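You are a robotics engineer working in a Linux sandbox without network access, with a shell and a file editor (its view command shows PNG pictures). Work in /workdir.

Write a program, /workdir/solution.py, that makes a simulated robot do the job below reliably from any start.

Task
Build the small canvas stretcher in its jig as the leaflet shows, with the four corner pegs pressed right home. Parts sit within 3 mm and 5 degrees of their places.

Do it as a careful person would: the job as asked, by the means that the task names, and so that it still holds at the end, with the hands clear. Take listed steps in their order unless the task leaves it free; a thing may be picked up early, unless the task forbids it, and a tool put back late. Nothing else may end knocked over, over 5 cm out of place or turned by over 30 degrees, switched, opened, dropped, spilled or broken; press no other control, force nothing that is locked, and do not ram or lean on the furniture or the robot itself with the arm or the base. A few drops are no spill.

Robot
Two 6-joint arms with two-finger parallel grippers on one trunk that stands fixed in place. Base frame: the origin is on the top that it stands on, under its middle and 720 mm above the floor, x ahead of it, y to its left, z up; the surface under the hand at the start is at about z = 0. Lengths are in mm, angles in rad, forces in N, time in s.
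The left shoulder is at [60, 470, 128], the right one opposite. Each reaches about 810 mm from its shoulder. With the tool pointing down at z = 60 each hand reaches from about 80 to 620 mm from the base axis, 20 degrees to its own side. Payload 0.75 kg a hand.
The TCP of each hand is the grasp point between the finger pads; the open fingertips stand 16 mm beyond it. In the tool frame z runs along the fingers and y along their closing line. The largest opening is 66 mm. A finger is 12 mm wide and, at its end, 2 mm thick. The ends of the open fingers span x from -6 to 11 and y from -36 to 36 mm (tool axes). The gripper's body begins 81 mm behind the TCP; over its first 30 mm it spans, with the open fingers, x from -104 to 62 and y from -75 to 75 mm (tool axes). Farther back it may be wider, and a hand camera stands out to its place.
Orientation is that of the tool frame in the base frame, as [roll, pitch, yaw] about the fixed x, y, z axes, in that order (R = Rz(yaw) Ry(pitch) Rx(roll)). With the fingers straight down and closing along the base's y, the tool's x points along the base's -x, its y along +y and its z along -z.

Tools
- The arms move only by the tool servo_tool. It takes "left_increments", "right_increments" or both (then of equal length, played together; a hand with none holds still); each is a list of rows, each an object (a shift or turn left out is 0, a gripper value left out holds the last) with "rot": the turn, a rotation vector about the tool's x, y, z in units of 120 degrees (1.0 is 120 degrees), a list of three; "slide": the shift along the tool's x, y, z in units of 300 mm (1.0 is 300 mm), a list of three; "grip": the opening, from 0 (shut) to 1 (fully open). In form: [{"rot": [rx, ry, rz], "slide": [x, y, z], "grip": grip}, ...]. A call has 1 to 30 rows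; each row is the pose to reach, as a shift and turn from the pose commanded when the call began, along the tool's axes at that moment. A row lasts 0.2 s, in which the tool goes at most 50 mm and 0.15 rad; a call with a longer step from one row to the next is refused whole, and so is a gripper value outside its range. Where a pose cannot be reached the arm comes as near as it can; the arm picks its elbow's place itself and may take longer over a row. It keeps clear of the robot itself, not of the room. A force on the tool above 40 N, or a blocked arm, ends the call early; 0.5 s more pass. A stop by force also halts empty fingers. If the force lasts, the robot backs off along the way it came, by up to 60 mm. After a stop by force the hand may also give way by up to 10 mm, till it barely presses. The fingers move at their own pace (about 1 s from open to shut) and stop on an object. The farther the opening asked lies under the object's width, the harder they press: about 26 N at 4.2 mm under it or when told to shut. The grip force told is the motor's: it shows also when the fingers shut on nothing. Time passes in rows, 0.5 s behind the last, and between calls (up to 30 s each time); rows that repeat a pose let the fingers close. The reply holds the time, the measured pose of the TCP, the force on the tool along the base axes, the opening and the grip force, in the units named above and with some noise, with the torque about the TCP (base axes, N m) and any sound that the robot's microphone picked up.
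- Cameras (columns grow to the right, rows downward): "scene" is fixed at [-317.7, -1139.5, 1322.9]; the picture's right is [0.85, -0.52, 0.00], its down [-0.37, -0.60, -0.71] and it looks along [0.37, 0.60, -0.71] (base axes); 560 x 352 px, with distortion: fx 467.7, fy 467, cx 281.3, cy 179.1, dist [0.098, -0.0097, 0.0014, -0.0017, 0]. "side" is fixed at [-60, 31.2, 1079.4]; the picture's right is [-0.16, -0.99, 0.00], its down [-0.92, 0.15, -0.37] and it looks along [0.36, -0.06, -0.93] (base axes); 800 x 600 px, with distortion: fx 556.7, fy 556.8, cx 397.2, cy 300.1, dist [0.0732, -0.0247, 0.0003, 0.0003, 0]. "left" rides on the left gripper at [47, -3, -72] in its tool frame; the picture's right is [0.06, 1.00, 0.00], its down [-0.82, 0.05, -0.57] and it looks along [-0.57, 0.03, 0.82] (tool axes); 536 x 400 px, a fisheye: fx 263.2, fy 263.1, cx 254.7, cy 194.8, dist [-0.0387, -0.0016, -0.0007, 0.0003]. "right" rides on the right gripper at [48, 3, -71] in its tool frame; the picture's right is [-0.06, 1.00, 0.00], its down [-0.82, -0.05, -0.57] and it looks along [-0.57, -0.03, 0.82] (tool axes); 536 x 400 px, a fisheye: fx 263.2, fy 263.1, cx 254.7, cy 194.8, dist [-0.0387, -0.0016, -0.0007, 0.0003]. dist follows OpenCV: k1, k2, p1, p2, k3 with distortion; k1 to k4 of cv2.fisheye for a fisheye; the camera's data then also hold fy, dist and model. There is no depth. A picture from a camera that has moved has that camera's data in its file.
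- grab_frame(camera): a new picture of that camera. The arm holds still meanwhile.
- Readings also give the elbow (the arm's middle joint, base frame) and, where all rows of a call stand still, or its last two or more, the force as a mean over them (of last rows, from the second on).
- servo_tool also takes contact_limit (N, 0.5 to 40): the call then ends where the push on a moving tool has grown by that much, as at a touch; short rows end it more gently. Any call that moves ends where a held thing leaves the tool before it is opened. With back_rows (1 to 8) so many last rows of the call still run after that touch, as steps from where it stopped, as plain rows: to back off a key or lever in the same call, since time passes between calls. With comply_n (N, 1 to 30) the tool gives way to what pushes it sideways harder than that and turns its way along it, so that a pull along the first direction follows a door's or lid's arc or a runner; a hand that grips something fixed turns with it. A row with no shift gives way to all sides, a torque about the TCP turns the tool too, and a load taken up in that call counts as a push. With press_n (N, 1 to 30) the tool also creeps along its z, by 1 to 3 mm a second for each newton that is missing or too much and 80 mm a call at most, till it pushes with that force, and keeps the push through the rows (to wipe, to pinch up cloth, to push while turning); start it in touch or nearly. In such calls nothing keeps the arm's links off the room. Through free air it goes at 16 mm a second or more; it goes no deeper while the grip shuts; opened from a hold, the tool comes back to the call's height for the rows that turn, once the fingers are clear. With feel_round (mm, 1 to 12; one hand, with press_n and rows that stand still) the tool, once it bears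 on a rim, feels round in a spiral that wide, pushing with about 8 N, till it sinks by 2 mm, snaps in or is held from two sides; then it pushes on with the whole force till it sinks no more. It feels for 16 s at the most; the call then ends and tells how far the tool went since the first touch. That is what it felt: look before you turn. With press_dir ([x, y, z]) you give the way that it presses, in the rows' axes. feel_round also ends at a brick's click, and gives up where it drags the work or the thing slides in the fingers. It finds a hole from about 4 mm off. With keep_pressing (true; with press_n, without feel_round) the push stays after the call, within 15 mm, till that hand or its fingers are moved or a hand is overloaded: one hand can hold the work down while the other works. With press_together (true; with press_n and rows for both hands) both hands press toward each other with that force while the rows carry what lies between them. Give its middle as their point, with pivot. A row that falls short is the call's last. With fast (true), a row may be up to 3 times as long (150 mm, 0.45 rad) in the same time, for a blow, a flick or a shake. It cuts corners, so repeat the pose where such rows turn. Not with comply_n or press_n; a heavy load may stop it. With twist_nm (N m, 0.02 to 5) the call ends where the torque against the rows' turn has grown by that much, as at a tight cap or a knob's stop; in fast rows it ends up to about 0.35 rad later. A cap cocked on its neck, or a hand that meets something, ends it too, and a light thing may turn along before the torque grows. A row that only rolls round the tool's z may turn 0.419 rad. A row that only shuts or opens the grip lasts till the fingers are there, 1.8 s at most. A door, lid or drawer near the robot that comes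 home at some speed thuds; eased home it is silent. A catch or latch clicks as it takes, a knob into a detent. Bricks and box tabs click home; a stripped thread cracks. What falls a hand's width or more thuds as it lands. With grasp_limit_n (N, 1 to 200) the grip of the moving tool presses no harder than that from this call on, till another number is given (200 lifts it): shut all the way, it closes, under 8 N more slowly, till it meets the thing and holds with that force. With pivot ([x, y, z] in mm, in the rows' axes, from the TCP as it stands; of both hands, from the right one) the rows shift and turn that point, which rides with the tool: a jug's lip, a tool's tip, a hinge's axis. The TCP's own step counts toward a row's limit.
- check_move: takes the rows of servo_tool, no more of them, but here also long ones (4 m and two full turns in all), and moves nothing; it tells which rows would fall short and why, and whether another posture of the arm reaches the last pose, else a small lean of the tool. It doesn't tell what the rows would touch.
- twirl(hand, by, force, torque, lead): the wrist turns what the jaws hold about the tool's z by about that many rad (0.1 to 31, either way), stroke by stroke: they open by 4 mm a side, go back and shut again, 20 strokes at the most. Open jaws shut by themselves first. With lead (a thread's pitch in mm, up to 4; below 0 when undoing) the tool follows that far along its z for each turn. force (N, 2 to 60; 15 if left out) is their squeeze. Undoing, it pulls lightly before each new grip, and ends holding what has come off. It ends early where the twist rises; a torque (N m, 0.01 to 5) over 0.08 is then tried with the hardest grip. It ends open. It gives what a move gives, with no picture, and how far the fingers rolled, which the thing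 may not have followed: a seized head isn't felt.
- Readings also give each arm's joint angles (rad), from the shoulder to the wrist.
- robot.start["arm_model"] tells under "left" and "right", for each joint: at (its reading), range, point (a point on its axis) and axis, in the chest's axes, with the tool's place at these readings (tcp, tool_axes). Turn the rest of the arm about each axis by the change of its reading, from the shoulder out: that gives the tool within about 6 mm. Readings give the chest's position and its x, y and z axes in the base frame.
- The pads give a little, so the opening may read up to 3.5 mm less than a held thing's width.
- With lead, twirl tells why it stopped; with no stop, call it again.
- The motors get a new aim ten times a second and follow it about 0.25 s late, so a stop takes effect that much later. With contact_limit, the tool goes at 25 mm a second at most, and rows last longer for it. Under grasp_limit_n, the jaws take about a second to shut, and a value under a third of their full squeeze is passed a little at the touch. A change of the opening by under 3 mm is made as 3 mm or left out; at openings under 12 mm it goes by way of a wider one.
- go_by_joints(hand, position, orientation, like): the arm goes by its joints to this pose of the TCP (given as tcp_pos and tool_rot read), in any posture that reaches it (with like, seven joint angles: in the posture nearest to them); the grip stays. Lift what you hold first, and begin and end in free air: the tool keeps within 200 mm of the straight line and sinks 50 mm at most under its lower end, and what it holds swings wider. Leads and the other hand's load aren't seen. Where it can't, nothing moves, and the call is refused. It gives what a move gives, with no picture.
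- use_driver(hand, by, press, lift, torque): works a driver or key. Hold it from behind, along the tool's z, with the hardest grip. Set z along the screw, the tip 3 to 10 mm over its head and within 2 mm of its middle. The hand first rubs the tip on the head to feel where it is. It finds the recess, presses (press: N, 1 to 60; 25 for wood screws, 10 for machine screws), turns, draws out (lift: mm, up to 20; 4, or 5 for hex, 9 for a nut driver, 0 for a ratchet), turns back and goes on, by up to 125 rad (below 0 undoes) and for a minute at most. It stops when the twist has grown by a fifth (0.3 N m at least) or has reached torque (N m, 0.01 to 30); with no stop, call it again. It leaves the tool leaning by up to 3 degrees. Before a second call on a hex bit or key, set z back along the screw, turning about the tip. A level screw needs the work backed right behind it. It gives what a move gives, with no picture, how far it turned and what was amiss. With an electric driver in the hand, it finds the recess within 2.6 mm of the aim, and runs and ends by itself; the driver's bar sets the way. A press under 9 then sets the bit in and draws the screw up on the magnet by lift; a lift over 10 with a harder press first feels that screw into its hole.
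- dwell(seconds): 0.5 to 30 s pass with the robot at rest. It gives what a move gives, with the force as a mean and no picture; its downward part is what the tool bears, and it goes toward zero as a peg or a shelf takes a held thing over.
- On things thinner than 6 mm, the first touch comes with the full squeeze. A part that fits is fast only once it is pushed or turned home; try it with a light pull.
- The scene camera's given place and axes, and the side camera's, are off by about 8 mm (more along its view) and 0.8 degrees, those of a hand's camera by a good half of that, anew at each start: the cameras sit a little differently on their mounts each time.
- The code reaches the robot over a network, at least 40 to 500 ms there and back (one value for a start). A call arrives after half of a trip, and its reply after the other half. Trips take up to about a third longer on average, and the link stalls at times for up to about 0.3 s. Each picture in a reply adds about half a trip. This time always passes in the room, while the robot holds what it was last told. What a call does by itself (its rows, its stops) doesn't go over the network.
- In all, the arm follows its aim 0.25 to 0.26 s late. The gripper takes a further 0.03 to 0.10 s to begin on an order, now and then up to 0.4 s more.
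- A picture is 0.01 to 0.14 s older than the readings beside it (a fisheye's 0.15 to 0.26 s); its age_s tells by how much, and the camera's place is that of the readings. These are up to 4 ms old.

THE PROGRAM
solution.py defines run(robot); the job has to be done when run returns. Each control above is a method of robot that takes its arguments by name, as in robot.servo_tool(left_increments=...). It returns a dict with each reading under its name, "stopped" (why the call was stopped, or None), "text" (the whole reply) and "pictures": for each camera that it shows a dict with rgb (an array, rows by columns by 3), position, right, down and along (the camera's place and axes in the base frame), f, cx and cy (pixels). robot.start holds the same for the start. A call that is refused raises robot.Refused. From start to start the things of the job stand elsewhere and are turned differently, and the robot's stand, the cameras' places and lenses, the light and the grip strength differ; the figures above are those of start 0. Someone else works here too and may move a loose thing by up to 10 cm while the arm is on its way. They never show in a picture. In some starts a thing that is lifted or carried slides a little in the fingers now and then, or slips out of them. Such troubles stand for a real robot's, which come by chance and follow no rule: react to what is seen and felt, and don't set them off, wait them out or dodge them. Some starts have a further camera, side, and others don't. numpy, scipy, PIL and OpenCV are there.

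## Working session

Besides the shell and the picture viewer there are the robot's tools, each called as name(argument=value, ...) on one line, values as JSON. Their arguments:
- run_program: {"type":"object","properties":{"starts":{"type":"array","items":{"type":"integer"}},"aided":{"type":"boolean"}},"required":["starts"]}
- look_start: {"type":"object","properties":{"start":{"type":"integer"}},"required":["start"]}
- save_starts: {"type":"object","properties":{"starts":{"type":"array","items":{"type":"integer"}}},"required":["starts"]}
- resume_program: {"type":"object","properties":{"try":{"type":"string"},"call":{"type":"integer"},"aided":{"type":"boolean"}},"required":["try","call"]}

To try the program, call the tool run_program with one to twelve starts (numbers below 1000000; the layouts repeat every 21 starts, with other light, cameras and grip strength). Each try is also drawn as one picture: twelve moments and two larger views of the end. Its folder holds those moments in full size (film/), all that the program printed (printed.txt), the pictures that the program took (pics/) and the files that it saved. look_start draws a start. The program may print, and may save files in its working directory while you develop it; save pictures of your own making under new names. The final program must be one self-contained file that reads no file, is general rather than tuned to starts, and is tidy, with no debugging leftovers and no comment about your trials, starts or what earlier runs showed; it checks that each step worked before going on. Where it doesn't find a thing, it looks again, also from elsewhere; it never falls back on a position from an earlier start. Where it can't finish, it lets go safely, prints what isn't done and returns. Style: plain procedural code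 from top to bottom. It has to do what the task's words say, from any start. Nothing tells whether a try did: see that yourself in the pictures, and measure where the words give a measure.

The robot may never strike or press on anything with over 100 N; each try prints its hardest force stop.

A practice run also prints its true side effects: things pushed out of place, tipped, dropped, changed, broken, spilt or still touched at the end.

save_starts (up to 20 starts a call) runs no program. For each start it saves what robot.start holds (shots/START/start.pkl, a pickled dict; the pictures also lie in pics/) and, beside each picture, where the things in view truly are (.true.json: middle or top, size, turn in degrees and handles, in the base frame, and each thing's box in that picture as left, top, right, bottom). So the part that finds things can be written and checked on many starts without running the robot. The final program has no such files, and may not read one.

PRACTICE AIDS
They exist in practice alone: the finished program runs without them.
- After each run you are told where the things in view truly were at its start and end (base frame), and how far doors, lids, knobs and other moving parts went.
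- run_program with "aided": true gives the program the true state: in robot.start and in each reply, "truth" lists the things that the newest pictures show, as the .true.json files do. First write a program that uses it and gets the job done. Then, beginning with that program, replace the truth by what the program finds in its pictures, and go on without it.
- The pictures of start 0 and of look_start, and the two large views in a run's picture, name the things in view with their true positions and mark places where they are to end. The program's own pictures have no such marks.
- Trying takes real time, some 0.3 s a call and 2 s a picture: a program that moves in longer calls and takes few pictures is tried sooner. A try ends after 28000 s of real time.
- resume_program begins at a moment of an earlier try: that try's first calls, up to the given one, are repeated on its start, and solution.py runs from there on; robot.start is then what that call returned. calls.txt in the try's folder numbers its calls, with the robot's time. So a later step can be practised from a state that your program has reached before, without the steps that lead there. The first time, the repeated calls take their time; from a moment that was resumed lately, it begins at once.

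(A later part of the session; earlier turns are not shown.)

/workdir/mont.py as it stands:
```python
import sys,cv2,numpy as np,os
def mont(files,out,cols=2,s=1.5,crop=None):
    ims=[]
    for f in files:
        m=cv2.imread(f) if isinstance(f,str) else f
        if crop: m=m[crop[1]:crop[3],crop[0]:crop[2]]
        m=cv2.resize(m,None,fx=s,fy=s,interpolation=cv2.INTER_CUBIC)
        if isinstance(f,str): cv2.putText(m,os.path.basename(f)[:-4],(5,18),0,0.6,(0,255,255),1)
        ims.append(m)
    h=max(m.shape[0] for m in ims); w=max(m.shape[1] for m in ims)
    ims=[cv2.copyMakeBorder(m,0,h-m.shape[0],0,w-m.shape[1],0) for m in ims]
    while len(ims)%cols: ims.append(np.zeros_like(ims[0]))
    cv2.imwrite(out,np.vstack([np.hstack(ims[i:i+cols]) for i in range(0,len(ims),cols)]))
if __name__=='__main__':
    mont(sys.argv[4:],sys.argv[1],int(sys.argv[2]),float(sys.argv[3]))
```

```bash
cd /workdir && cat src/f_find.py src/g_plan.py
```

```text
# ---------------------------------------------------------------- finding the parts

COUNT = dict(long=2, short=2, cross=1, brace=4, block=1, peg=4)
HALF = dict(jig=(137.5, 167.5), long=(150, 15), short=(120, 15), cross=(120, 15), brace=(75.6, 12), block=(75, 18))
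MAP_CORNER, MAP_SIZE, MAP_CELL = np.array([-100.0, -720.0]), (420, 680), 2.0


def is_lying(thing):
    return thing["kind"] == "peg" and abs(thing["pose"][2, 2]) < 0.7


def lying_peg(x, y, heading, floor=0.0):
    return pose((x, y, floor + 5), about_z(heading) @ about_y(np.pi / 2))


def resting_spread(thing, shift, spin):
    """The covariance of a resting thing's pose: it may be shifted and turned on what it rests on."""
    axes = block_diag(thing["pose"][:3, :3], thing["pose"][:3, :3])
    return axes.T @ np.diag([shift, shift, 0.2, 0.002, 0.002, spin]) ** 2 @ axes


def on_table(jig, points):
    """Whether places lie on the open table: short of its edges, the wall and the leaflet."""
    x, y = points[..., 0] - jig[0, 3], points[..., 1] - jig[1, 3]
    return (x > -400) & (x < 350) & (y > -535) & (y < 560) & ((x < 195) | (np.abs(y) > 180))


def height_map(things):
    """The height of these things' tops over the map, their outlines a little enlarged."""
    heights = np.full(MAP_SIZE, -1, np.float32)
    tops = [carry(thing["pose"], np.c_[corners, np.full(len(corners), z1)]) for thing in things if not is_lying(thing)
            for corners, _, z1, paint in KIT[thing["kind"]]["prisms"] if paint != PLATE]
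    for top in sorted(tops, key=lambda top: top[0, 2]):
        cv2.fillPoly(heights, [np.int32(np.round((top[:, :2] - MAP_CORNER) / MAP_CELL)[:, ::-1])], top[0, 2] + 1)
    return cv2.dilate(heights, np.ones((3, 3)))


def table_map(views, jig, z, known):
    """Shade and hue from above at height z, over those of the bare table; not a number where unseen or hidden."""
    grid = np.stack(np.meshgrid(*[np.arange(n) * MAP_CELL for n in MAP_SIZE], [z], indexing="ij"), -1)[:, :, 0]
    grid[..., :2] += MAP_CORNER
    table = on_table(jig, grid)
    bare = table & (np.abs(carry(inverse(jig), grid)[..., :2]) > HALF["jig"]).any(2)
    total, weights, heights = np.zeros((*MAP_SIZE, 2)), np.zeros(MAP_SIZE), height_map(known)
    for view in views:
        tint, clear = seen_from_above(view, view["camera"], "tint", grid)
        away = grid - view["camera"][:3, 3]
        steep = -away[..., 2] / np.linalg.norm(away, axis=2)
        clear &= table & (steep > 0.45)
        for level in range(0, 48, 6):
            passing = grid[..., :2] + away[..., :2] * ((level - z) / away[..., 2:])
            clear &= sample(heights, (passing - MAP_CORNER)[..., ::-1] / MAP_CELL) < level - 0.5
        if (clear & bare).sum() < 500:
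            continue
        tint, plain = tint[..., :2], np.float32(clear & bare)
        level = np.percentile(tint[plain > 0], 35, axis=0)
        for allowed in ((1.5, 0.2), (0.45, 0.2)):
            chosen = np.float32(plain * (np.abs(tint - level) < allowed).all(2))
            sums = np.dstack([tint * chosen[..., None], chosen])
            sums = cv2.resize(cv2.GaussianBlur(cv2.resize(sums, None, fx=0.25, fy=0.25, interpolation=cv2.INTER_AREA), (0, 0), 5), MAP_SIZE[::-1])
            level = (sums[..., :2] + 1e-3 * level) / (sums[..., 2:] + 1e-3)
        headroom = np.clip(-level[..., :1], 0.2, 1)
        weight = clear * steep ** 8 * (300 / np.linalg.norm(away, axis=2) * headroom[..., 0]) ** 2
        total, weights = total + (tint - level) / headroom * weight[..., None], weights + weight
    return total / np.where(weights > 0, weights, np.nan)[..., None]


def pattern_for(kind):
    """Groups of places on a part that must look like it, and groups round it and in its holes that must not."""
    def line(a, b, count):
        return np.linspace(a, b, count)

    if kind == "peg":
        return ([line((a * 2, 0), (a * 13, 0), 3) for a in (-1, 1)],
                [line((-12, b * 10), (12, b * 10), 4) for b in (-1, 1)] + [line((a * 24, -2), (a * 24, 2), 2) for a in (-1, 1)])
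    (length, width), mitre = HALF[kind], kind == "brace"
    inside = [line((a * 8, b * (width - 5)), (a * (length - 5 - mitre * (15 + 7 * b)), b * (width - 5)), 6)
              for a in (-1, 1) for b in (-1, 1)]
    outside = [line((-0.6 * length, b * (width + 5)), (0.6 * length, b * (width + 5)), 8) for b in (-1, 1)]
    outside += [line((a * (length + 7 - 3 * mitre), -7), (a * (length + 7 - 17 * mitre), 7), 3) for a in (-1, 1)]
    if kind == "cross":
        return inside + [np.array([(-105.0, 0), (105, 0)])], outside
    return inside, outside + [np.array([bore[:2] for bore in KIT[kind]["bores"]], float)]


def match_pattern(looks, kind, count):
    """The best places (score, x, y, yaw) for a kind of part in a map of how much each cell looks like it."""
    inside, outside = pattern_for(kind)
    padded = np.nan_to_num(np.pad(looks.astype(np.float32), 90, constant_values=np.nan), nan=0.25 if kind == "peg" else 0.45)
    cells = np.argwhere(padded > 0.55)
    index, values = cells @ (padded.shape[1], 1), padded.ravel()
    best, angles = np.full(len(cells), -1.0), np.zeros(len(cells))
    for yaw in np.arange(0, 360 if kind == "brace" else 180, 10 if kind == "peg" else 3) * DEG:
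        alive, levels = np.arange(len(cells)), []
        for number, group in enumerate(inside + outside):
            steps = np.round(group @ about_z(yaw)[:2, :2].T / MAP_CELL).astype(int) @ (padded.shape[1], 1)
            level = values[index[alive, None] + steps].mean(1)
            keep = level > 0.4 if number < len(inside) else np.ones(len(alive), bool)
            alive, levels = alive[keep], [earlier[keep] for earlier in levels] + [level[keep]]
        high, low = np.array(levels[:len(inside)]), np.array(levels[len(inside):])
        score = (high.min(0) + high.mean(0) - low.max(0) - low.mean(0)) / 2
        better = score > best[alive]
        best[alive[better]], angles[alive[better]] = score[better], yaw
    places, found = (cells - 90) * MAP_CELL + MAP_CORNER, []
    while len(found) < count and len(best) and best.max() > 0.25:
        k = best.argmax()
        found.append((best[k], *places[k], angles[k]))
        best[(np.abs((places - places[k]) @ about_z(angles[k])[:2, :2]) < HALF.get(kind, (22, 10))).all(1)] = -1
    return found


def hull_points(thing):
    """Points all over a thing, no more than some millimetres apart."""
    return carry(thing["pose"], KIT[thing["kind"]]["points"][::3])


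def distance_to(thing, points):
    """How far points are outside a thing (a little less than that near its corners); below 0 inside it."""
    points = carry(inverse(thing["pose"]), points)
    return np.min([(points @ normals.T - offsets).max(-1) for normals, offsets, *_ in KIT[thing["kind"]]["solids"]], 0)


def best_views(thing, views):
    """The views that show enough of a thing, the best first."""
    points, ranking = hull_points(thing), []
    for number, view in enumerate(views):
        seen = carry(inverse(view["camera"]), points)
        clear = (sample(view["room"], to_pixels(view["lens"], seen)[None]) > 5).mean()
        if clear > 0.35:
            ranking.append((-clear ** 2 / np.linalg.norm(seen, axis=1).mean() ** 2, number))
    return [views[number] for _, number in sorted(ranking)]


def judge(thing, others, views):
    """Fit a supposed thing in the views that show it best; gives the share of its edges that are really there."""
    near = [other for other in others if np.linalg.norm(other["pose"][:3, 3] - thing["pose"][:3, 3]) < 330]
    results = [(0, thing["pose"])]
    for view in best_views(thing, views)[:2]:
        _, poses, shares, _ = fit_view(view, view["camera"], view["spread"], [thing] + near,
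                                       {0: resting_spread(thing, 3, 0.08)}, (4, 3, 2))
        results.append((shares[0][1] * (shares[0][0] >= 12), poses[0]))
        if results[-1][0] > 0.8:
            break
    share, thing["pose"] = max(results, key=lambda result: result[0])
    return share


def pegs_in_block(block, views):
    """The pegs that stand in the block: each hides some of the bright wood behind its hole."""
    holes = [bore[0] for bore in KIT["block"]["bores"]]
    shafts = np.array([[(x, 0, z) for z in np.arange(23, 42, 1.5)] for x in holes])
    wood = np.array([[(x, y, 18) for x in np.arange(-70, 71, 5) for y in (-12, 12)]])
    dark, weights = np.zeros(4), np.full(4, 1e-9)
    for view in best_views(block, views)[:3]:
        camera, poses, shares, _ = fit_view(view, view["camera"], view["spread"], [block], {0: resting_spread(block, 3, 0.03)}, (5, 3, 2))
        camera = inverse(poses[0]) @ camera
        eye = camera[:3, 3]
        behind = eye + (shafts - eye) * (eye[2] - 18) / (eye[2] - shafts[..., 2:])
        telling = ((np.abs(behind[..., :2]) < (73, 16)).all(2)
                   & (np.hypot(behind[..., :1] - holes, behind[..., 1:2]).min(2) > 8))
        shade, clear = seen_from_above(view, camera, "shade", shafts)
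        bright, bright_clear = seen_from_above(view, camera, "shade", wood)
        if shares[0][1] > 0.6 and bright_clear.any():
            weight = telling * clear / (eye @ eye) ** 2
            dark += (np.clip(np.median(bright[bright_clear]) - shade, 0, 1.2) * weight).sum(1) * 1e10
            weights += weight.sum(1) * 1e10
    LOG("standing", dark / weights, weights)
    return [dict(kind="peg", pose=block["pose"] @ pose((x, 0, 24))) for x, share in zip(holes, dark / weights) if share > 0.55]


def accept(guesses, views, known):
    """Of guesses (score, thing), the best ones whose edges are there, that overlap nothing, and that the kit has."""
    found = []
    for score, thing in sorted(guesses, key=lambda guess: -guess[0]):
        kind = thing["kind"]
        middle = hull_points(thing) * 0.7 + 0.3 * hull_points(thing).mean(0)
        if (sum(other["kind"] == kind for other in known + found) < COUNT[kind]
                and all(distance_to(other, middle).min() > -1 for other in known + found)):
            share = judge(thing, known + found, views)
            LOG(kind, round(score, 2), thing["pose"][:2, 3].round(), round(share, 2))
            if (share + score > 1.35 and share > 0.3) if kind == "peg" else share > 0.62:
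                found.append(thing)
    return found


def find_parts(views, fixed):
    """All loose parts that these views show; fixed holds the jig and what is seated in it."""
    jig = fixed[0]["pose"]
    shade, hue = table_map(views, jig, 14, fixed).transpose(2, 0, 1)
    wood = np.clip(shade + 0.5 * hue, -0.1, 1)
    found = accept([(score, dict(kind=kind, pose=flat(x, y, 0, yaw))) for kind in HALF if kind != "jig"
                    for score, x, y, yaw in match_pattern(wood, kind, COUNT[kind] + 3)], views, fixed)
    found += [peg for block in found if block["kind"] == "block" for peg in pegs_in_block(block, views)]
    shade, hue = table_map(views, jig, 6, fixed + found).transpose(2, 0, 1)
    walnut = np.clip(np.minimum(hue / 0.32, (0.75 - shade) / 0.5), 0, 1)
    return found + accept([(score, dict(kind="peg", pose=lying_peg(x, y, yaw)))
                           for score, x, y, yaw in match_pattern(walnut, "peg", 10)], views, fixed + found)


def find_leaflet(views, jig):
    """How far to the left of the jig the leaflet leans on the wall: where the bright strip of its foot is."""
    shade = table_map(views, jig, 14, [])[..., 0]
    row, column = np.int32((jig[:2, 3] + (180, -290) - MAP_CORNER) / MAP_CELL)
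    paper = np.nan_to_num(np.clip(shade[row:row + 6, max(column, 0):column + 350] * 3 - 1, -1, 1)).mean(0)
    return (max(column, 0) + np.convolve(paper, np.ones(211), "valid").argmax() + 105) * MAP_CELL + MAP_CORNER[1] - jig[1, 3]


# ---------------------------------------------------------------- keeping clear

# The hand as convex solids in tool axes: the fingers with the gap between them, then boxes for the rest.
FINGER_PLANES = unit(np.array([(1, 0, 0.364), (-1, 0, 0.364), (0, 1, 0.436), (0, -1, 0.436), (0, 0, 1), (0, 0, -1)]))
BODY_BOXES = np.array([[(-45, -75, -135), (62, 75, -81)], [(-108, -38, -145), (-45, 38, -81)], [(-60, -55, -240), (55, 55, -135)]])
BODY_CORNERS = np.array([(x, y, z) for low, high in BODY_BOXES for x in (low[0], high[0]) for y in (low[1], high[1])
                         for z in (low[2], high[2])])
BODY_MARGIN = 6.0


def grid_points(xs, ys, zs):
    return np.stack(np.meshgrid(xs, ys, zs), -1).reshape(-1, 3).astype(float)


def column(middle, radius, z0, z1):
    """Points on the side and the top of an upright cylinder."""
    rings = [(radius, z) for z in np.arange(z1, z0, -12)] + [(r, z1) for r in np.arange(radius, 0, -14)]
    return np.array([(middle[0] + r * np.cos(a), middle[1] + r * np.sin(a), z) for r, z in rings
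                     for a in np.linspace(0, 2 * np.pi, int(r / 2) + 2)])


def room_points(jig, leaflet):
    """Points on what stands round the work: the leaflet, the wall and its sill, the paint pots, the robot itself."""
    x, y = jig[:2, 3]
    sheet = grid_points([0], np.linspace(-220, 220, 36) + y + leaflet, np.arange(0, 275, 9))
    sheet[:, 0] = x + 161 + 0.725 * sheet[:, 2]
    along = np.arange(-700, 700, 20)
    found = [sheet, grid_points([x + 355], along, np.arange(0, 500, 20)), grid_points(x + np.arange(295, 355, 20), along, [250, 275, 300, 325]),
             grid_points(x + np.arange(-110, 300, 14), y + np.arange(588, 760, 14), [40, 60, 80]),
             column((0, 0), 52, 0, 55), column((0, 0), 29, 55, 200), column((-30, 0), 45, 200, 500)]
    found += [column((x + ahead, y + 541), 24, 0, 58) for ahead in (-87, -7)]
    for shoulder in SHOULDER.values():
        found += [column(shoulder, 108, 0, 12), column(shoulder, 72, 12, 90), column(shoulder, 105, 90, 170)]
    return np.concatenate(found)


def skin_points(kind):
    """Points on a part's edges and all over its upward faces."""
    found = [KIT[kind]["points"][::2]]
    for corners, _, z1, _ in KIT[kind]["prisms"]:
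        low, high = np.min(corners, 0), np.max(corners, 0)
        found.append(grid_points(np.arange(low[0] + 3, high[0], 7), np.arange(low[1] + 3, high[1], 7), [z1]))
    if kind == "peg":
        found += [KIT[kind]["points"][::4] * (1, 1, share) for share in (0.2, 0.6)]
    found = np.concatenate(found)
    return found[distance_to(dict(kind=kind, pose=np.eye(4)), found) < 0.5]


SKIN = {kind: skin_points(kind) for kind in KIT}


def obstacles(scene, without=None):
    return np.concatenate([scene["room"]] + [carry(thing["pose"], SKIN[thing["kind"]])
                                            for thing in scene["things"] if thing is not without])


def box_gap(points, low, high):
    return np.maximum(low - points, points - high).max(1).min(initial=99)


def clearance(T, opening, cloud, load=None):
    """The least room round the hand at this pose, and round its load (kind, pose in the tool), among a cloud of points."""
    near = carry(inverse(T), cloud[(np.abs(cloud - carry(T, (0, 0, -70))) < 230).all(1)])
    half = opening / 2 + 1.9
    offsets = (FINGER_PLANES * [(7.5, 0, 16), (-2.5, 0, 16), (0, half, 16), (0, -half, 16), (0, 0, 16), (0, 0, -81)]).sum(1)
    room = (near @ FINGER_PLANES.T - offsets).max(1).min(initial=99)
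    body = min(carry(T, BODY_CORNERS)[:, 2].min(), *[box_gap(near, low, high) for low, high in BODY_BOXES])
    room = min(room, body - BODY_MARGIN)
    if load is not None:
        points = KIT[load[0]]["points"]
        room = min(room, box_gap(carry(inverse(load[1]), near), points.min(0), points.max(0)), carry(T @ load[1], points[::8])[:, 2].min())
    return room


def raised(T, height):
    return pose((0, 0, height)) @ T


def strain(arm, T):
    """How awkward a tool pose is for an arm; endless where it is out of reach."""
    q = joints_for(arm["hand"], T) - arm["offset"]
    if (q < JOINT_RANGE[0]).any() or (q > JOINT_RANGE[1]).any():
        return np.inf
    return 4 * max(0, 0.8 - q[2]) + 3 * max(0, 0.6 - q[4]) + 0.3 * abs(q[3]) + 0.05 * abs(q[5]) + max(0, abs(q[5]) - 2.6)


def robot_allows(robot, arm, path):
    """Whether the robot's own check lets the tool go along these true joints."""
    path = np.array(path)[np.unique(np.linspace(0, len(path) - 1, 30).astype(int))]
    reply = robot.check_move(**{arm["hand"] + "_increments": rows_for(arm, aim_for(arm, path))})
    return "fall short" not in reply["text"]


def plan_way(arm, start, end, opening, cloud, load=None):
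    """Joints from start to end that keep the hand and its load clear: straight, or by way of a point in between."""
    hand = arm["hand"]

    def sweep(a, b):
        return list(np.linspace(a, b, int(np.abs(b - a) @ (18, 14, 12, 7, 7, 6)) + 2)[1:])

    def room_at(q):
        T = tool_pose(hand, q)
        return min(clearance(T, opening, cloud, load), carry(T, (0, 0, 16))[2])

    need = min(18, 0.8 * room_at(start) - 1, 0.8 * room_at(end) - 1)
    chance, vias = np.random.default_rng(0), []
    for _ in range(400):
        share = chance.uniform(0.1, 0.9)
        via = start + share * (end - start) + chance.normal(0, 1, 6) * (0.25, 0.25, 0.25, 0.1, 0.25, 0.8) * chance.uniform(0.3, 1.3)
        if ((via - arm["offset"] > JOINT_RANGE[0]) & (via - arm["offset"] < JOINT_RANGE[1])).all():
            length = sum(np.linalg.norm(step * (3, 3, 3, 1, 1, 0.7)) for step in (via - start, end - via))
            vias.append((length, via))
    for via in [(start + end) / 2] + [via for _, via in sorted(vias, key=lambda item: item[0])]:
        if room_at(via) > need:
            path = sweep(start, via) + sweep(via, end)
            if all(room_at(q) > need for q in path[2::5] + path):
                yield path


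# ---------------------------------------------------------------- choosing how to move a part

def places_in_jig(kind):
    """Where the leaflet wants the parts of a kind, in the jig's axes."""
    corners = [(a, b) for a in (1, -1) for b in (1, -1)]
    return dict(long=[flat(105 * a, 0, 12, np.pi / 2) for a in (1, -1)], short=[flat(0, 135 * b, 12) for b in (1, -1)],
                cross=[flat(0, 0, 12)], peg=[flat(105 * a, 135 * b, 30) for a, b in corners],
                brace=[flat(75 * a, 105 * b, 30, np.arctan2(b, a) - np.pi / 2) for a, b in corners])[kind]


def alike(kind, T):
    """All poses that put a part of this kind in the same place as T does."""
    spins = np.arange(0, 360, dict(peg=20 if abs(T[2, 2]) > 0.7 else 360, brace=360).get(kind, 180)) * DEG
    ends = (0, np.pi) if kind == "peg" else (0,)
    return [T @ pose(axes=about_z(spin) @ about_y(end)) for spin in spins for end in ends]


def grasp_at(point, heading, lean, tip):
    """A tool pose over a point, with the fingers' lowest corner at height tip and their end's middle over the point."""
    T = pose(axes=downward(heading, lean))
    corners = carry(T, [(7.5, 0, 16), (-2.5, 0, 16)])
    T[:3, 3] = np.r_[point[:2] - carry(T, (2.5, 0, 13))[:2], tip - corners[:, 2].min()]
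    return T


def grasps_for(thing):
    """Ways to take a thing where it is: (cost, tool pose, its width between the fingers)."""
    kind, T, found = thing["kind"], thing["pose"], []
    if is_lying(thing):
        along = np.arctan2(T[1, 2], T[0, 2])
        for quarter in range(4):
            for lean in (0, 15, -15, 30, -30) + ((45, -45) if quarter % 2 == 0 else ()):
                found.append((abs(lean) / 100 + 0.5 * (quarter % 2), grasp_at(T[:3, 3], along + quarter * np.pi / 2, lean * DEG, T[2, 3] - 4),
                              36 if quarter % 2 else 10))
    elif kind == "peg":
        found = [(abs(lean) / 25, grasp_at(T[:3, 3], heading * DEG, lean * DEG, T[2, 3] + 5), 10)
                 for heading in range(0, 360, 20) for lean in (0, 12, -12, 25, -25)]
    else:
        shifts = dict(long=(-26, 26, -42, 42), short=(0, -20, 20), cross=(0, -20, 20, -40, 40), brace=(0, -14, 14), block=(0,))[kind]
        found = [(abs(lean) / 25 + abs(shift) / 40, grasp_at(carry(T, (shift, 0, 0)), yaw_of(T) + flip, lean * DEG, T[2, 3] + 3), 2 * HALF[kind][1])
                 for shift in shifts for flip in (0, np.pi) for lean in (0, 10, -10, 20, -20, 30, -30, 42, -42)]
    return found


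def opening_for(T, width, cloud):
    """The widest useful opening for coming down to this pose or leaving it, and the room that is left; or None."""
    for gap in (9, 6, 4, 2.5):
        room = min(gap, *[clearance(raised(T, height), width + 2 * gap, cloud) for height in (0, 12, 30, 60)])
        if room > min(gap, 4) - 0.6:
            return width + 2 * gap, room
    return None


def plan_moves(scene, thing, goals, arms, cloud):
    """Ways to take a thing to one of the goals (cost, pose) in one grasp, the easiest first."""
    options, room = [], {}
    for arm in arms:
        for number, (cost, pick, width) in enumerate(grasps_for(thing)):
            cost += strain(arm, pick) + 0.3 * strain(arm, raised(pick, 55))
            grip = inverse(pick) @ thing["pose"]
            for goal_cost, goal in goals if cost < np.inf else ():
                for T in alike(thing["kind"], goal):
                    put = T @ inverse(grip)
                    total = cost + goal_cost + strain(arm, put) if put[2, 2] < -0.45 else np.inf
                    if total < np.inf:
                        options.append((total + 0.3 * strain(arm, raised(put, 55)), number, arm, pick, put, width, T))
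    for cost, number, arm, pick, put, width, T in sorted(options, key=lambda option: option[0]):
        if number not in room:
            room[number] = opening_for(pick, width, cloud)
        leaving = room[number] and cost < np.inf and opening_for(put, width, cloud)
        if leaving:
            yield dict(thing=thing, arm=arm, pick=pick, put=put, width=width, goal=T, opening=room[number][0], leaving=leaving[0],
                       cost=cost + 0.3 * (12 - min(room[number][1], 6) - min(leaving[1], 6)))
```

```bash
cd /workdir && cat src/h_look.py src/i_pick.py dev.py t3.py; grep -n -A40 "MOVE cross" runs/009_start9/log.txt
```

```text
# ---------------------------------------------------------------- moving about and looking

class Setback(Exception):
    """A step did not work out; the job takes stock and tries again."""


def over_table(arm, swing, radius, z, spin=0.0, lean=0.0):
    """A tool pose at this radius from the arm's shoulder, swung (degrees) from straight ahead toward the other arm."""
    inward = -DEG if arm["hand"] == "left" else DEG
    place = SHOULDER[arm["hand"]] * (1, 1, 0) + about_z(swing * inward) @ (radius, 0, z)
    return pose(place, downward((swing + spin) * inward, lean * DEG))


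def load_of(arm):
    return (arm["load"]["kind"], arm["grip"]) if arm["load"] else None


def travel(robot, scene, arm, T, opening=None):
    """Take the hand through free air to this pose, after parking the other one."""
    for other in scene["arms"]:
        if other is not arm and not other["parked"]:
            park(robot, scene, other)
    arm["parked"] = False
    cross_over(robot, scene, arm, T, opening)


def cross_over(robot, scene, arm, T, opening):
    cloud, widest = obstacles(scene, arm["load"]), max(arm["opening"], opening or 0)
    for path in itertools.islice(plan_way(arm, joints_now(arm), joints_for(arm["hand"], T), widest, cloud, load_of(arm)), 8):
        if robot_allows(robot, arm, path):
            if not follow(robot, arm, path, 0.7 if arm["load"] else 0.85, opening):
                raise Setback(f"the {arm['hand']} arm was stopped on its way")
            return
    raise Setback(f"no clear way for the {arm['hand']} arm")


def park(robot, scene, arm):
    cross_over(robot, scene, arm, over_table(arm, 0, 270, 240), None)
    arm["parked"] = True


def take_view(robot, arm):
    view = make_view(robot.grab_frame(camera=arm["hand"])["pictures"][arm["hand"]])
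    view.update(read=arm["read"], opening=arm["opening"])
    return place_view(arm, view)


def place_view(arm, view):
    """Give a view its camera's pose, as far as the arm is known by now."""
    mark_room(view, arm["mount"], view["opening"])
    view.update(camera=tool_pose(arm["hand"], view["read"] + arm["offset"]) @ arm["mount"],
                spread=camera_spread(arm, view["read"], arm["doubt"]))
    return view


def get_bearings(robot, scene, arm):
    """Find where the arm's camera sits, where the jig is, and how far off the arm's joints read."""
    for swing, radius, spin in ((58, 400, 0), (45, 400, 10), (70, 380, -10), (58, 330, 0), (50, 410, 60), (66, 400, -60)):
        travel(robot, scene, arm, over_table(arm, swing, radius, 250, spin, -10), 28)
        narrow = take_view(robot, arm)
        set_fingers(robot, arm, FULL_OPENING)
        view = take_view(robot, arm)
        arm["mount"] = fit_mount(arm["drawn_mount"], [narrow, view])
        found = search_jig(place_view(arm, view), view["camera"])
        if found:
            break
    else:
        raise Setback("the jig was not found")
    note_sight(arm, view, found[1], found[0], found[2])
    jig = dict(kind="jig", pose=calibrate([arm], found[0]), seated=True)
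    side = 1 if arm["hand"] == "left" else -1
    for x, y, z, heading, lean in ((50, 110, 125, -147, 0), (-115, 20, 125, 23, 0), (-15, 20, 115, -60, 22)):
        T = pose(carry(jig["pose"], (x, y * side, z)), downward(heading * side * DEG, lean * DEG))
        while strain(arm, T) > 1.5:
            T[:2, 3] += 15 * unit(SHOULDER[arm["hand"]][:2] - T[:2, 3])
        travel(robot, scene, arm, T)
        settle(robot, arm, joints_for(arm["hand"], T), np.inf)
        view = take_view(robot, arm)
        camera, _, shares, weight = fit_view(view, view["camera"], view["spread"], [jig], {0: None}, (12, 12, 8, 5, 3, 2))
        LOG("bearing", arm["hand"], shares, view=view)
        if shares[0][1] > 0.7:
            note_sight(arm, view, camera, jig["pose"], weight)
            jig["pose"] = calibrate([arm], jig["pose"])
    return jig


def survey_views(robot, scene, arm, jig, round_number):
    """Pictures of an arm's side of the table; each later round takes them from somewhere else."""
    chance, views, cloud = np.random.default_rng(round_number), [], obstacles(scene)
    far = jig[0, 3] + 80
    stands = [(58, 390, 250, 0, -12), (95, 220, 250, 0, -15), (42, 290, 240, 0, -15), (5, 250, 250, 0, -15), (22, far, 230, 0, -10)]
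    for stand in stands:
        for _ in range(30):
            T = over_table(arm, *(stand + min(round_number, 1) * chance.uniform((-14, -50, -70, -60, -5), (14, 70, 0, 60, 15))))
            if strain(arm, T) < 2 and clearance(T, FULL_OPENING, cloud) > 30:
                travel(robot, scene, arm, T, FULL_OPENING)
                views.append(take_view(robot, arm))
                break
    return views


def set_up(robot):
    """Learn both arms, the jig and the room, and find the parts."""
    arms = [make_arm(robot, hand) for hand in HANDS]
    scene = dict(arms=arms, things=[], rounds=1, room=np.concatenate([column((0, 0), 52, 0, 55), column((-20, 0), 50, 55, 500)]))
    for arm in arms:
        renew_aim(robot, arm)
    views = []
    for arm in arms[::-1]:
        jig = get_bearings(robot, scene, arm)
        scene["room"] = room_points(jig["pose"], 40)
        views += [(arm, view) for view in survey_views(robot, scene, arm, jig["pose"], 0)]
    jig["pose"] = calibrate(arms, jig["pose"])
    views = [place_view(arm, view) for arm, view in views]
    scene.update(things=[jig] + find_parts(views, [jig]), room=room_points(jig["pose"], find_leaflet(views, jig["pose"])))
    LOG("found", [(t["kind"], t["pose"][:3, 3].round()) for t in scene["things"]], find_leaflet(views, jig["pose"]), [a["offset"] / DEG for a in arms])
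    return scene


def grip_spread(arm, scale):
    """The covariance of the load's pose: it may have slid along the fingers' faces and turned between them."""
    axes = block_diag(arm["grip"][:3, :3], arm["grip"][:3, :3])
    return axes.T @ np.diag(np.array([3, 0.7, 2, 0.025, 0.06, 0.025]) * scale) ** 2 @ axes


def observe(robot, scene, arm, thing, spread, reaches):
    """Look at a thing, loose or in the hand, with the jig and what is seated in it as landmarks.

    Puts right the thing's pose and the hand's if the picture bears them out; gives the share of its edges that fit.
    """
    view = take_view(robot, arm)
    if thing is arm["load"]:
        thing["pose"] = view["camera"] @ inverse(arm["mount"]) @ arm["grip"]
    things = [thing] + [other for other in scene["things"] if other is not thing
                        and np.linalg.norm(other["pose"][:3, 3] - thing["pose"][:3, 3]) < 400]
    spreads = {0: spread}
    for number, other in enumerate(things):
        if number and other.get("seated"):
            spreads[number] = None if other["kind"] == "jig" else resting_spread(other, 0.4, 0.003)
    camera, poses, shares, _ = fit_view(view, view["camera"], view["spread"], things, spreads, reaches, 0 if thing is arm["load"] else None)
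    share = shares[0][1] * (shares[0][0] >= 15)
    LOG("observe", thing["kind"], {things[n]["kind"][:2] + str(n): (int(c), round(float(s), 2)) for n, (c, s) in shares.items() if c}, "cam", step_of(inverse(view["camera"]) @ camera) * D6, "thing", step_of(inverse(thing["pose"]) @ poses[0]) * D6, view=view)
    if share > 0.6:
        tool = camera @ inverse(arm["mount"])
        arm["local"] = joints_for(arm["hand"], tool) - view["read"] - arm["offset"]
        for number in spreads:
            things[number]["seen"] = poses[number]
        thing["pose"] = poses[0]
        if thing is arm["load"]:
            arm["grip"] = inverse(tool) @ thing["pose"]
    return share


# ---------------------------------------------------------------- taking a part

def go_straight(robot, arm, T, pace=0.4, opening=None):
    if not follow(robot, arm, straight(arm, tool_now(arm), T), pace, opening):
        raise Setback(f"the {arm['hand']} arm met something")


def miss_of(arm, T):
    """How far the tool is from this pose, along the base's axes."""
    return tool_now(arm)[:3, 3] - T[:3, 3]


def check_hold(arm, width):
    if not width - 4.5 < arm["opening"] < width + 2.5:
        raise Setback("the part is not in the fingers")


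def pick(robot, scene, move):
    thing, arm = move["thing"], move["arm"]
    grip = inverse(move["pick"]) @ thing["pose"]
    travel(robot, scene, arm, raised(move["pick"], 55), FULL_OPENING)
    settle(robot, arm, joints_for(arm["hand"], raised(move["pick"], 55)), np.inf)
    if observe(robot, scene, arm, thing, resting_spread(thing, 4, 0.04), (14, 10, 6, 3, 2)) < 0.6:
        raise Setback("a part is not where it was")
    target = thing["pose"] @ inverse(grip)
    go_straight(robot, arm, raised(target, 26), 0.4, move["opening"])
    settle(robot, arm, joints_for(arm["hand"], raised(target, 26)), 1.5, 2)
    go_straight(robot, arm, target, 0.2)
    LOG("at grasp", miss_of(arm, target), arm["force"])
    set_fingers(robot, arm, 0)
    LOG("closed", miss_of(arm, target), arm["force"], arm["opening"])
    check_hold(arm, move["width"])
    grip = inverse(tool_now(arm)) @ thing["pose"]
    arm.update(load=thing, grip=pose((0, -carry(grip, (0, 0, 0))[1], 0)) @ grip)
    go_straight(robot, arm, raised(target, 62), 0.3)
    LOG("lifted", miss_of(arm, raised(target, 62)), arm["force"], arm["opening"])
    check_hold(arm, move["width"])
import pickle,glob,json,sys,time,os
os.environ.setdefault('OMP_NUM_THREADS','1')
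for f in sorted(glob.glob('/workdir/src/*.py')): exec(compile(open(f).read(),f,'exec'))
from mont import mont
np.set_printoptions(linewidth=200,suppress=True,precision=2)
D6=np.array([1,1,1,57.3,57.3,57.3])
NAME={'long stretcher bar':'long','short stretcher bar':'short','cross bar':'cross','small mitred brace':'brace','corner peg':'peg','peg block':'block'}
def truth(i):
    T={}
    for f in glob.glob(f'/workdir/shots/{i}/pics/*.true.json'):
        for t in json.load(open(f))['things']: T[(t['name'],tuple(t['centre']))]=t
    return list(T.values())
def draw(view,s=2):
    m=cv2.resize(view['rgb'][...,::-1].astype(np.uint8),None,fx=s,fy=s,interpolation=cv2.INTER_CUBIC); E=view.get('fit')
    if E:
      for p,ok in zip(E['pixel'],E['fitting']): cv2.circle(m,tuple(np.round((p+0.5)*s-0.5).astype(int).tolist()),1,(0,255,0) if ok else (0,0,255),-1)
    return m
LOG=print
import dev
from dev import *
dev.LOG=lambda *a:0
import itertools
for i in map(int,sys.argv[1:]):
    arms,jig,V=pickle.load(open(f'w/cal{i}.pkl','rb'))
    if not os.path.exists(f'w/scene{i}.pkl'):
        views=[]
        for (h,tag),v in V.items():
            if tag[0]=='s':
                a=arms[HANDS.index(h)]; v['camera']=tool_pose(h,v['read']+a['offset'])@a['mount']; v['spread']=camera_spread(a,v['read'],a['doubt']); views.append(v)
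        fx=[dict(kind='jig',pose=jig)]
        pickle.dump(dict(things=fx+find_parts(views,fx),room=room_points(jig,find_leaflet(views,jig))),open(f'w/scene{i}.pkl','wb'))
    scene=pickle.load(open(f'w/scene{i}.pkl','rb')); out=[]; t0=time.time()
    for kind in ('long','short','cross','peg','brace'):
        slots=[jig@p for p in places_in_jig(kind)]; todo=[t for t in scene['things'] if t['kind']==kind]
        while todo:
            best=[m for t in todo for m in itertools.islice(plan_moves(scene,t,[(0,s) for s in slots],arms,obstacles(scene,t)),1)]
            if not best: out.append('NO %s x%d'%(kind,len(todo))); break
            m=min(best,key=lambda m:m['cost']); m['thing']['pose']=m['goal']; todo=[t for t in todo if t is not m['thing']]
            slots=[s for s in slots if np.linalg.norm(s[:3,3]-m['goal'][:3,3])>1]
            out.append('%s %s c%.1f l%d/%d o%d'%(kind[:2],m['arm']['hand'][0],m['cost'],np.degrees(np.arccos(-m['pick'][2,2]*.99999)),np.degrees(np.arccos(-m['put'][2,2]*.99999)),m['opening']-m['width']))
    print(i,'t%.0f'%(time.time()-t0),' | '.join(out))
107:215 439 MOVE cross left [279.    -1.72  12.  ]
108-221 450 observe cross {'cr0': (153, 1.0), 'ji1': (13, 0.62)} cam [-0.19  0.95 -0.57 -0.2  -0.09  0.  ] thing [-3.56  0.24 -0.04  0.   -0.01  0.19] #31
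109-224 458 at grasp [-1.31  0.3  -1.36] [ 1.2 -0.8 -2.6]
110-225 460 closed [-0.62 -0.01 -0.75] [-1.1 -0.6  0.2] 29.20
111-226 462 lifted [ 0.51 -0.9   2.38] [-1.2  1.1 -0.3] 29.20
112-231 472 observe cross {'cr0': (129, 0.84), 'ji1': (4, 1.0), 'sh3': (40, 0.72), 'sh4': (84, 1.0), 'lo8': (12, 1.0)} cam [-0.28 -0.85  0.42 -0.12  0.01  0.12] thing [-2.39  0.06 -2.04 -0.   15.49 -0.22] #32
113-231 472 grip [-0.83  0.19 19.56] off [-31.95 -15.2   25.45  -1.2   16.66   2.03]
114-235 484 STOPPED servo_tool stopped in row 3 (left hand): the arm was blocked; the commanded pose is now the measured one
115-235 484 settled [45.76  0.88 -6.86 19.97 -5.3   4.72] [100.11  15.15   2.35  54.08 -15.96  15.04]
116-236 484 observe cross {'cr0': (132, 0.45), 'ji1': (5, 0.2), 'sh3': (52, 0.6), 'sh4': (86, 1.0), 'lo8': (44, 0.82)} cam [-0.24 -0.9   0.64 -0.17  0.14 -0.06] thing [ 0.29  0.14 -1.06 -0.26  1.87  1.49] #33
117-236 484 grip [-0.83  0.19 19.56] off [-27.01  -9.62  23.26   0.53   1.62   2.21]
118-241 500 settled [38.89 -6.65 -1.06 22.56 -7.25  4.29] [201.31   4.19   9.74 107.29 -40.29  23.87]
119-242 500 observe cross {'cr0': (132, 0.45), 'ji1': (6, 0.5), 'sh3': (55, 0.62), 'sh4': (87, 1.0), 'lo8': (36, 0.72)} cam [-0.58 -0.77  0.35 -0.16  0.04 -0.12] thing [ 0.22  0.71 -0.85 -0.21  2.17  1.8 ] #34
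120-242 500 grip [-0.83  0.19 19.56] off [-24.05  -8.64  25.45   0.63   1.86   1.84]
121-242 500 SAVED a242
122-243 502 poke [-25.35  -9.03  15.73  -0.02   1.52   2.07] [19.6  4.   6.8]
123-244 504 STOPPED servo_tool stopped in row 3 (left hand): the arm was blocked; the commanded pose is now the measured one
124-244 504 wiggle 8.73 [-25.73  -9.22  12.63  -0.01   1.41   2.13] [ 0.4 -1.1  0.8]
125-245 508 wiggle 5.63 [-25.66  -9.62   9.35   0.27   1.43   2.15] [ 9.2 -3.  10.9]
126-246 513 wiggle 2.35 [-25.73  -8.4    9.16   0.64   1.64   2.15] [ 9.  -1.7  9.7]
127-247 518 wiggle 2.16 [-25.74  -8.26   9.16   0.75   1.65   2.18] [5.4 4.1 9. ]
128-248 518 observe cross {'cr0': (134, 0.82), 'ji1': (3, 1.0), 'sh3': (28, 0.79), 'sh4': (55, 1.0), 'lo8': (49, 0.92)} cam [-0.41 -0.96  0.48 -0.15  0.1  -0.12] thing [ 0.23  0.36 -1.53 -0.18  5.11 -0.19] #35
129-248 518 final [-25.84  -8.04   8.53   0.58   6.65   2.1 ]
130-253 524 observe cross {'cr0': (127, 0.01), 'ji1': (51, 0.75), 'sh3': (145, 0.86), 'sh4': (162, 0.99), 'lo5': (15, 0.47), 'lo8': (130, 0.77)} cam [-0.02 -0.46 -0.01 -0.   -0.1   0.01] thing [ 0.   -0.19 -0.03  0.02 -0.01  0.09] #36
131-253 524 RESULT [0. 0. 0. 0. 0. 0.]
132-255 530 SAVED bars
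```

```bash
cd /workdir && python3 mont.py w/m.png 2 0.8 runs/009_start9/v031.jpg runs/009_start9/v032.jpg runs/009_start9/v033.jpg runs/009_start9/v035.jpg; ls runs/009_start9 runs/009_start9/film; sed -n 20,106p runs/009_start9/log.txt | cut -c1-220
```

```text
runs/009_start9:
a133.pkl
a168.pkl
a206.pkl
a242.pkl
a99.pkl
bars.pkl
calls.txt
film
film.png
log.txt
pics
printed.txt
s0.pkl
solution.py
v001.jpg
v002.jpg
v003.jpg
v004.jpg
v005.jpg
v006.jpg
v007.jpg
v008.jpg
v009.jpg
v010.jpg
v011.jpg
v012.jpg
v013.jpg
v014.jpg
v015.jpg
v016.jpg
v017.jpg
v018.jpg
v019.jpg
v020.jpg
v021.jpg
v022.jpg
v023.jpg
v024.jpg
v025.jpg
v026.jpg
v027.jpg
v028.jpg
v029.jpg
v030.jpg
v031.jpg
v032.jpg
v033.jpg
v034.jpg
v035.jpg
v036.jpg

runs/009_start9/film:
00_0s.png
01_35s.png
02_56s.png
03_89s.png
04_122s.png
05_159s.png
06_191s.png
07_238s.png
08_299s.png
09_373s.png
10_438s.png
11_530s.png
72 110 peg 0.98 [ 530. -289.] 0.86
72 110 found [('jig', ([279.,  -2.,   0.])), ('brace', ([  14., -312.,   -0.])), ('brace', ([ 465., -467.,   -0.])), ('block', ([ 290., -316.,   -0.])), ('cross', ([253., 392.,   0.])), ('short', ([ 312., -202.,   -0.]))
72 110 SAVED s0
72 110 MOVE long left [174.    -2.05  12.  ]
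76 128 observe long {'lo0': (215, 0.95), 'ji1': (82, 0.94)} cam [ 0.31  0.38 -0.56  0.07 -0.01  0.1 ] thing [ 0.65 -0.87 -0.04  0.    0.02  0.05] #7
80 139 at grasp [ 0.24 -0.24 -1.99] [ 0.4 -0.8  0.2]
81 140 closed [ 0.63 -0.54 -1.88] [1.2 0.1 0.3] 29.20
82 143 lifted [ 1.54 -1.23  2.84] [ 0.8 -2.   0.4] 29.20
87 154 observe long {'lo0': (165, 0.93), 'ji1': (94, 0.85)} cam [ 0.35  0.12  0.79 -0.18  0.12 -0.12] thing [-0.97 -0.67 -0.02 -0.36  0.26  0.19] #8
87 154 grip [28.95  0.17 16.64] off [-0.39  0.07 26.22 -0.16 -0.36  0.05]
92 169 settled [ 1.8   0.43 -7.02  0.51  6.16  4.32] [ 1.01 21.6   8.67  1.59  6.76  2.2 ]
93 169 observe long {'lo0': (168, 0.94), 'ji1': (87, 0.87)} cam [ 0.07  0.21  0.63 -0.17  0.08 -0.15] thing [-0.77 -0.16 -0.35 -0.05  0.19  0.18] #9
93 169 grip [28.95  0.18 16.64] off [-1.5  -1.12 24.17 -0.17  0.63 -0.14]
98 184 settled [ 0.34  1.31  7.89 -0.19 -2.59  2.73] [ 0.96 24.74 15.15  0.95 -2.29  0.52]
99 184 observe long {'lo0': (168, 0.93), 'ji1': (92, 0.87)} cam [ 0.03  0.18  0.64 -0.17  0.05 -0.14] thing [-0.78 -0.08 -0.4   0.01  0.2   0.14] #10
99 184 grip [28.94  0.18 16.66] off [ 0.91  0.06 19.4  -0.04  0.26 -0.16]
99 184 SAVED a99
100 186 poke [ 1.1   0.22 12.69  0.17 -0.42 -0.16] [-1.8  5.5  1.5]
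101 191 wiggle 5.69 [-0.77 -0.6   7.75  0.08  0.15  0.08] [-1.3  4.5  0.3]
102 196 wiggle 0.75 [ 0.08  0.53  0.02  0.2  -0.02  0.1 ] [-1.5  4.   0. ]
103 196 observe long {'lo0': (174, 0.94), 'ji1': (141, 0.96)} cam [ 0.55  0.17  0.45 -0.2  -0.14 -0.11] thing [-0.67 -0.3  -0.2   0.16  0.15  0.08] #11
103 196 final [ 0.17  0.31  0.2   0.33 -0.04  0.03]
108 202 observe long {'lo0': (205, 0.99), 'ji1': (196, 0.94)} cam [ 1.16  0.07 -0.01 -0.18 -0.24 -0.09] thing [-0.16  0.   -1.36  0.09  0.34 -0.12] #12
108 202 RESULT [-0.16  0.   -1.36  0.09  0.34 -0.12]
108 202 MOVE long left [384.    -1.38  12.  ]
112 210 observe long {'lo0': (240, 0.95), 'ji1': (311, 0.99), 'lo4': (18, 0.94)} cam [-0.17 -1.16 -1.67  0.06 -0.07  0.12] thing [-1.16  0.42 -0.11 -0.    0.03  0.14] #13
116 221 at grasp [-1.14  0.8  -1.69] [-0.2  1.  -0.3]
117 223 closed [-1.34  0.3  -1.48] [-0.2  0.8  0. ] 29.20
118 226 lifted [ 0.32 -2.5   2.14] [ 0.7 -1.  -0.2] 29.20
123 236 observe long {'lo0': (169, 0.98), 'ji1': (114, 0.85)} cam [ 0.31 -0.76  1.12 -0.02 -0.14 -0.07] thing [ 0.72  0.13 -0.57 -0.01  0.17 -0.07] #14
123 236 grip [-25.61   0.08  16.65] off [-1.57  0.74 21.51 -0.61  0.78 -0.02]
128 251 settled [ 0.51  4.21  3.56  0.43 -4.95 -1.47] [ 1.27 28.28  7.88  2.56  2.65  0.67]
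129 251 observe long {'lo0': (177, 0.98), 'ji1': (112, 0.84)} cam [ 0.34 -0.88  0.79  0.02 -0.16 -0.03] thing [-0.4   0.03 -1.09 -0.03 -0.14 -0.08] #15
129 251 grip [-25.52   0.1   16.58] off [-0.07  0.74 19.49  0.38 -0.42  0.04]
132 260 settled [-0.82  4.86 -8.65  1.52  8.3   0.4 ] [-0.53 26.4  11.02  2.11  5.02 -0.9 ]
133 260 observe long {'lo0': (179, 0.98), 'ji1': (112, 0.85)} cam [ 0.12 -0.79  0.39  0.07  0.03 -0.19] thing [-0.53  0.16 -0.87 -0.1   0.09  0.18] #16
133 260 grip [-25.52   0.1   16.59] off [ 0.64  0.58 22.78  0.3  -0.13  0.17]
133 260 SAVED a133
134 262 poke [ 0.69  0.48 13.43 -0.08  0.37  0.18] [-4.3  4.9  1. ]
135 267 wiggle 6.43 [ 2.08  0.06  5.78  0.03 -0.31  0.03] [-1.2  0.9 -0.9]
136 272 wiggle -1.22 [ 2.09 -0.18  1.01  0.03 -0.37 -0.07] [-2.2  4.9  1.1]
137 272 observe long {'lo0': (179, 1.0), 'ji1': (133, 0.86)} cam [ 0.35 -1.03  0.96 -0.02 -0.18 -0.06] thing [-0.36  0.05 -1.67 -0.22  0.78  0.13] #17
137 272 final [ 2.3  -0.27  0.18 -0.09  0.35 -0.12]
142 278 observe long {'lo0': (221, 0.98), 'ji1': (225, 0.92), 'lo5': (39, 0.87)} cam [ 0.18 -1.27  0.04  0.09 -0.01 -0.17] thing [ 2.02  0.22 -1.67  0.03 -0.23  0.07] #18
142 278 RESULT [ 2.02  0.22 -1.67  0.03 -0.23  0.07]
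142 278 MOVE short left [278.57 133.28  12.  ]
146 286 observe short {'sh0': (191, 0.98), 'ji1': (63, 0.83)} cam [ 0.24  0.52 -0.53 -0.05 -0.05  0.18] thing [ 1.57  0.46 -0.05 -0.   -0.01  0.03] #19
149 294 at grasp [ 0.35 -0.69 -1.11] [ 2.  -0.6 -1.6]
150 296 closed [-0.05 -0.89 -0.92] [ 0.2 -1.3  1.2] 29.20
151 299 lifted [ 1.71 -1.9   3.04] [ 1.3 -0.9 -0.4] 29.20
156 308 observe short {'sh0': (168, 0.96), 'ji1': (81, 0.89), 'lo6': (13, 1.0)} cam [-0.3  -0.99 -0.84  0.09 -0.08  0.06] thing [-0.93 -0.43  0.64 -0.02  0.04 -0.09] #20
156 308 grip [ 1.87  0.11 17.51] off [-1.48 -1.33 31.82 -0.1   0.23  0.14]
161 322 settled [ 1.1  -1.34 -1.16 -0.62  0.88  1.38] [-0.6  18.34  7.95  2.06  2.07  0.85]
162 322 observe short {'sh0': (164, 0.96), 'ji1': (76, 0.84), 'lo6': (15, 1.0)} cam [-0.65 -1.19 -0.3   0.09 -0.04 -0.02] thing [-1.24 -0.84 -0.51 -0.08  0.07 -0.  ] #21
162 322 grip [ 1.89  0.1  17.53] off [ 1.34 -1.52 22.76 -0.79 -0.47  0.09]
167 337 settled [ 0.77  0.01  0.91  2.33 -2.59  0.12] [ 1.28 17.84  9.    2.46  2.75  1.73]
168 337 observe short {'sh0': (163, 0.96), 'ji1': (79, 0.91), 'lo6': (13, 1.0)} cam [-0.47 -1.05 -0.39  0.08 -0.01 -0.03] thing [-1.18 -0.58 -0.33 -0.07  0.07  0.03] #22
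168 337 grip [ 1.9   0.09 17.54] off [ 1.52 -0.64 22.4  -0.69 -0.59  0.01]
168 337 SAVED a168
169 340 poke [ 0.93  0.17 11.06  0.31  0.08  0.07] [0.3 0.8 0.9]
170 345 wiggle 4.06 [ 0.9  -0.37  3.89 -0.2   0.04  0.03] [-0.9  2.5  0. ]
171 350 wiggle -3.11 [ 1.99 -1.   -0.61 -0.29 -0.25  0.1 ] [0.1 1.  9.3]
172 350 observe short {'sh0': (139, 0.94), 'ji1': (110, 0.85), 'lo6': (20, 0.95)} cam [-0.51 -1.46 -0.21  0.   -0.02  0.07] thing [-1.36 -0.59 -0.62  0.15  0.23 -0.03] #23
172 350 final [ 1.8  -1.03 -0.91 -0.12 -0.09  0.06]
177 356 observe short {'sh0': (164, 0.99), 'ji1': (165, 0.82), 'lo6': (110, 0.88)} cam [-0.14 -0.83 -0.82  0.17  0.08 -0.14] thing [ 0.71 -0.76 -0.98  0.1  -0.08  0.09] #24
177 356 RESULT [ 0.71 -0.76 -0.98  0.1  -0.08  0.09]
177 356 MOVE short right [ 279.43 -136.72   12.  ]
183 368 observe short {'sh0': (188, 1.0), 'ji1': (219, 0.95), 'lo9': (19, 1.0)} cam [-0.27  1.17 -1.04 -0.03  0.17  0.23] thing [-0.36  0.4  -0.05  0.   -0.01  0.05] #25
187 379 at grasp [-0.33 -1.57 -1.33] [-1.5 -1.9 -1.5]
188 380 closed [ 0.57 -0.87 -1.23] [1.4 2.  1.3] 29.20
189 383 lifted [1.98 0.9  2.49] [0.  0.5 0.1] 29.20
194 391 observe short {'sh0': (157, 0.94), 'ji1': (59, 0.76), 'lo9': (14, 0.93)} cam [ 0.53  0.15 -0.11 -0.05  0.01  0.19] thing [ 0.65  0.68  1.1   0.34 -0.16 -0.29] #26
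194 391 grip [ 2.54  0.08 16.88] off [ 0.56 -0.66 31.98 -0.14 -0.21 -0.21]
199 406 settled [ 0.39 -0.8  -3.73 -0.57  3.68 -2.74] [ 0.51 18.29  8.87 -0.22  2.96  0.42]
200 406 observe short {'sh0': (162, 0.94), 'ji1': (75, 1.0), 'lo9': (13, 1.0)} cam [ 0.14  0.3  -0.53 -0.1   0.09  0.02] thing [ 0.2   0.31  0.61  0.13 -0.11  0.04] #27
200 406 grip [ 2.46  0.09 16.94] off [ 1.08  1.35 24.19  0.69 -0.54  0.39]
205 420 settled [-0.16  1.51  1.46 -0.16 -2.56  0.13] [-0.67 18.72 10.46 -1.48  0.39  0.75]
206 420 observe short {'sh0': (165, 0.94), 'ji1': (77, 0.95), 'lo9': (13, 1.0)} cam [ 0.33  0.14 -0.31 -0.08  0.1   0.01] thing [-0.01  0.5   0.39  0.09 -0.13  0.05] #28
206 420 grip [ 2.56  0.1  16.94] off [ 0.62  1.15 21.22  0.65 -0.46 -0.  ]
206 420 SAVED a206
207 423 poke [-1.22 -0.   10.4  -0.52  0.33  0.06] [-1.  -1.8 -0.1]
208 428 wiggle 3.40 [-0.05  0.13  3.2  -0.    0.05  0.11] [-0.9 -1.3  1.6]
209 433 wiggle -3.80 [ 0.69  1.42 -0.4   0.29 -0.06 -0.  ] [-2.8 -4.3  6.4]
210 433 observe short {'sh0': (156, 0.94), 'ji1': (95, 0.87), 'lo9': (18, 1.0)} cam [ 0.19 -0.17 -0.52 -0.16  0.   -0.04] thing [ 0.01  0.23  0.45  0.13 -0.26  0.14] #29
210 433 final [ 0.59  1.13 -0.33  0.34 -0.24  0.08]
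215 439 observe short {'sh0': (167, 0.98), 'ji1': (174, 0.93), 'lo9': (113, 0.93)} cam [ 0.08  0.2  -0.03 -0.09  0.05  0.03] thing [ 0.85  0.61 -1.08  0.23 -0.31  0.06] #30
215 439 RESULT [ 0.85  0.61 -1.08  0.23 -0.31  0.06]
```

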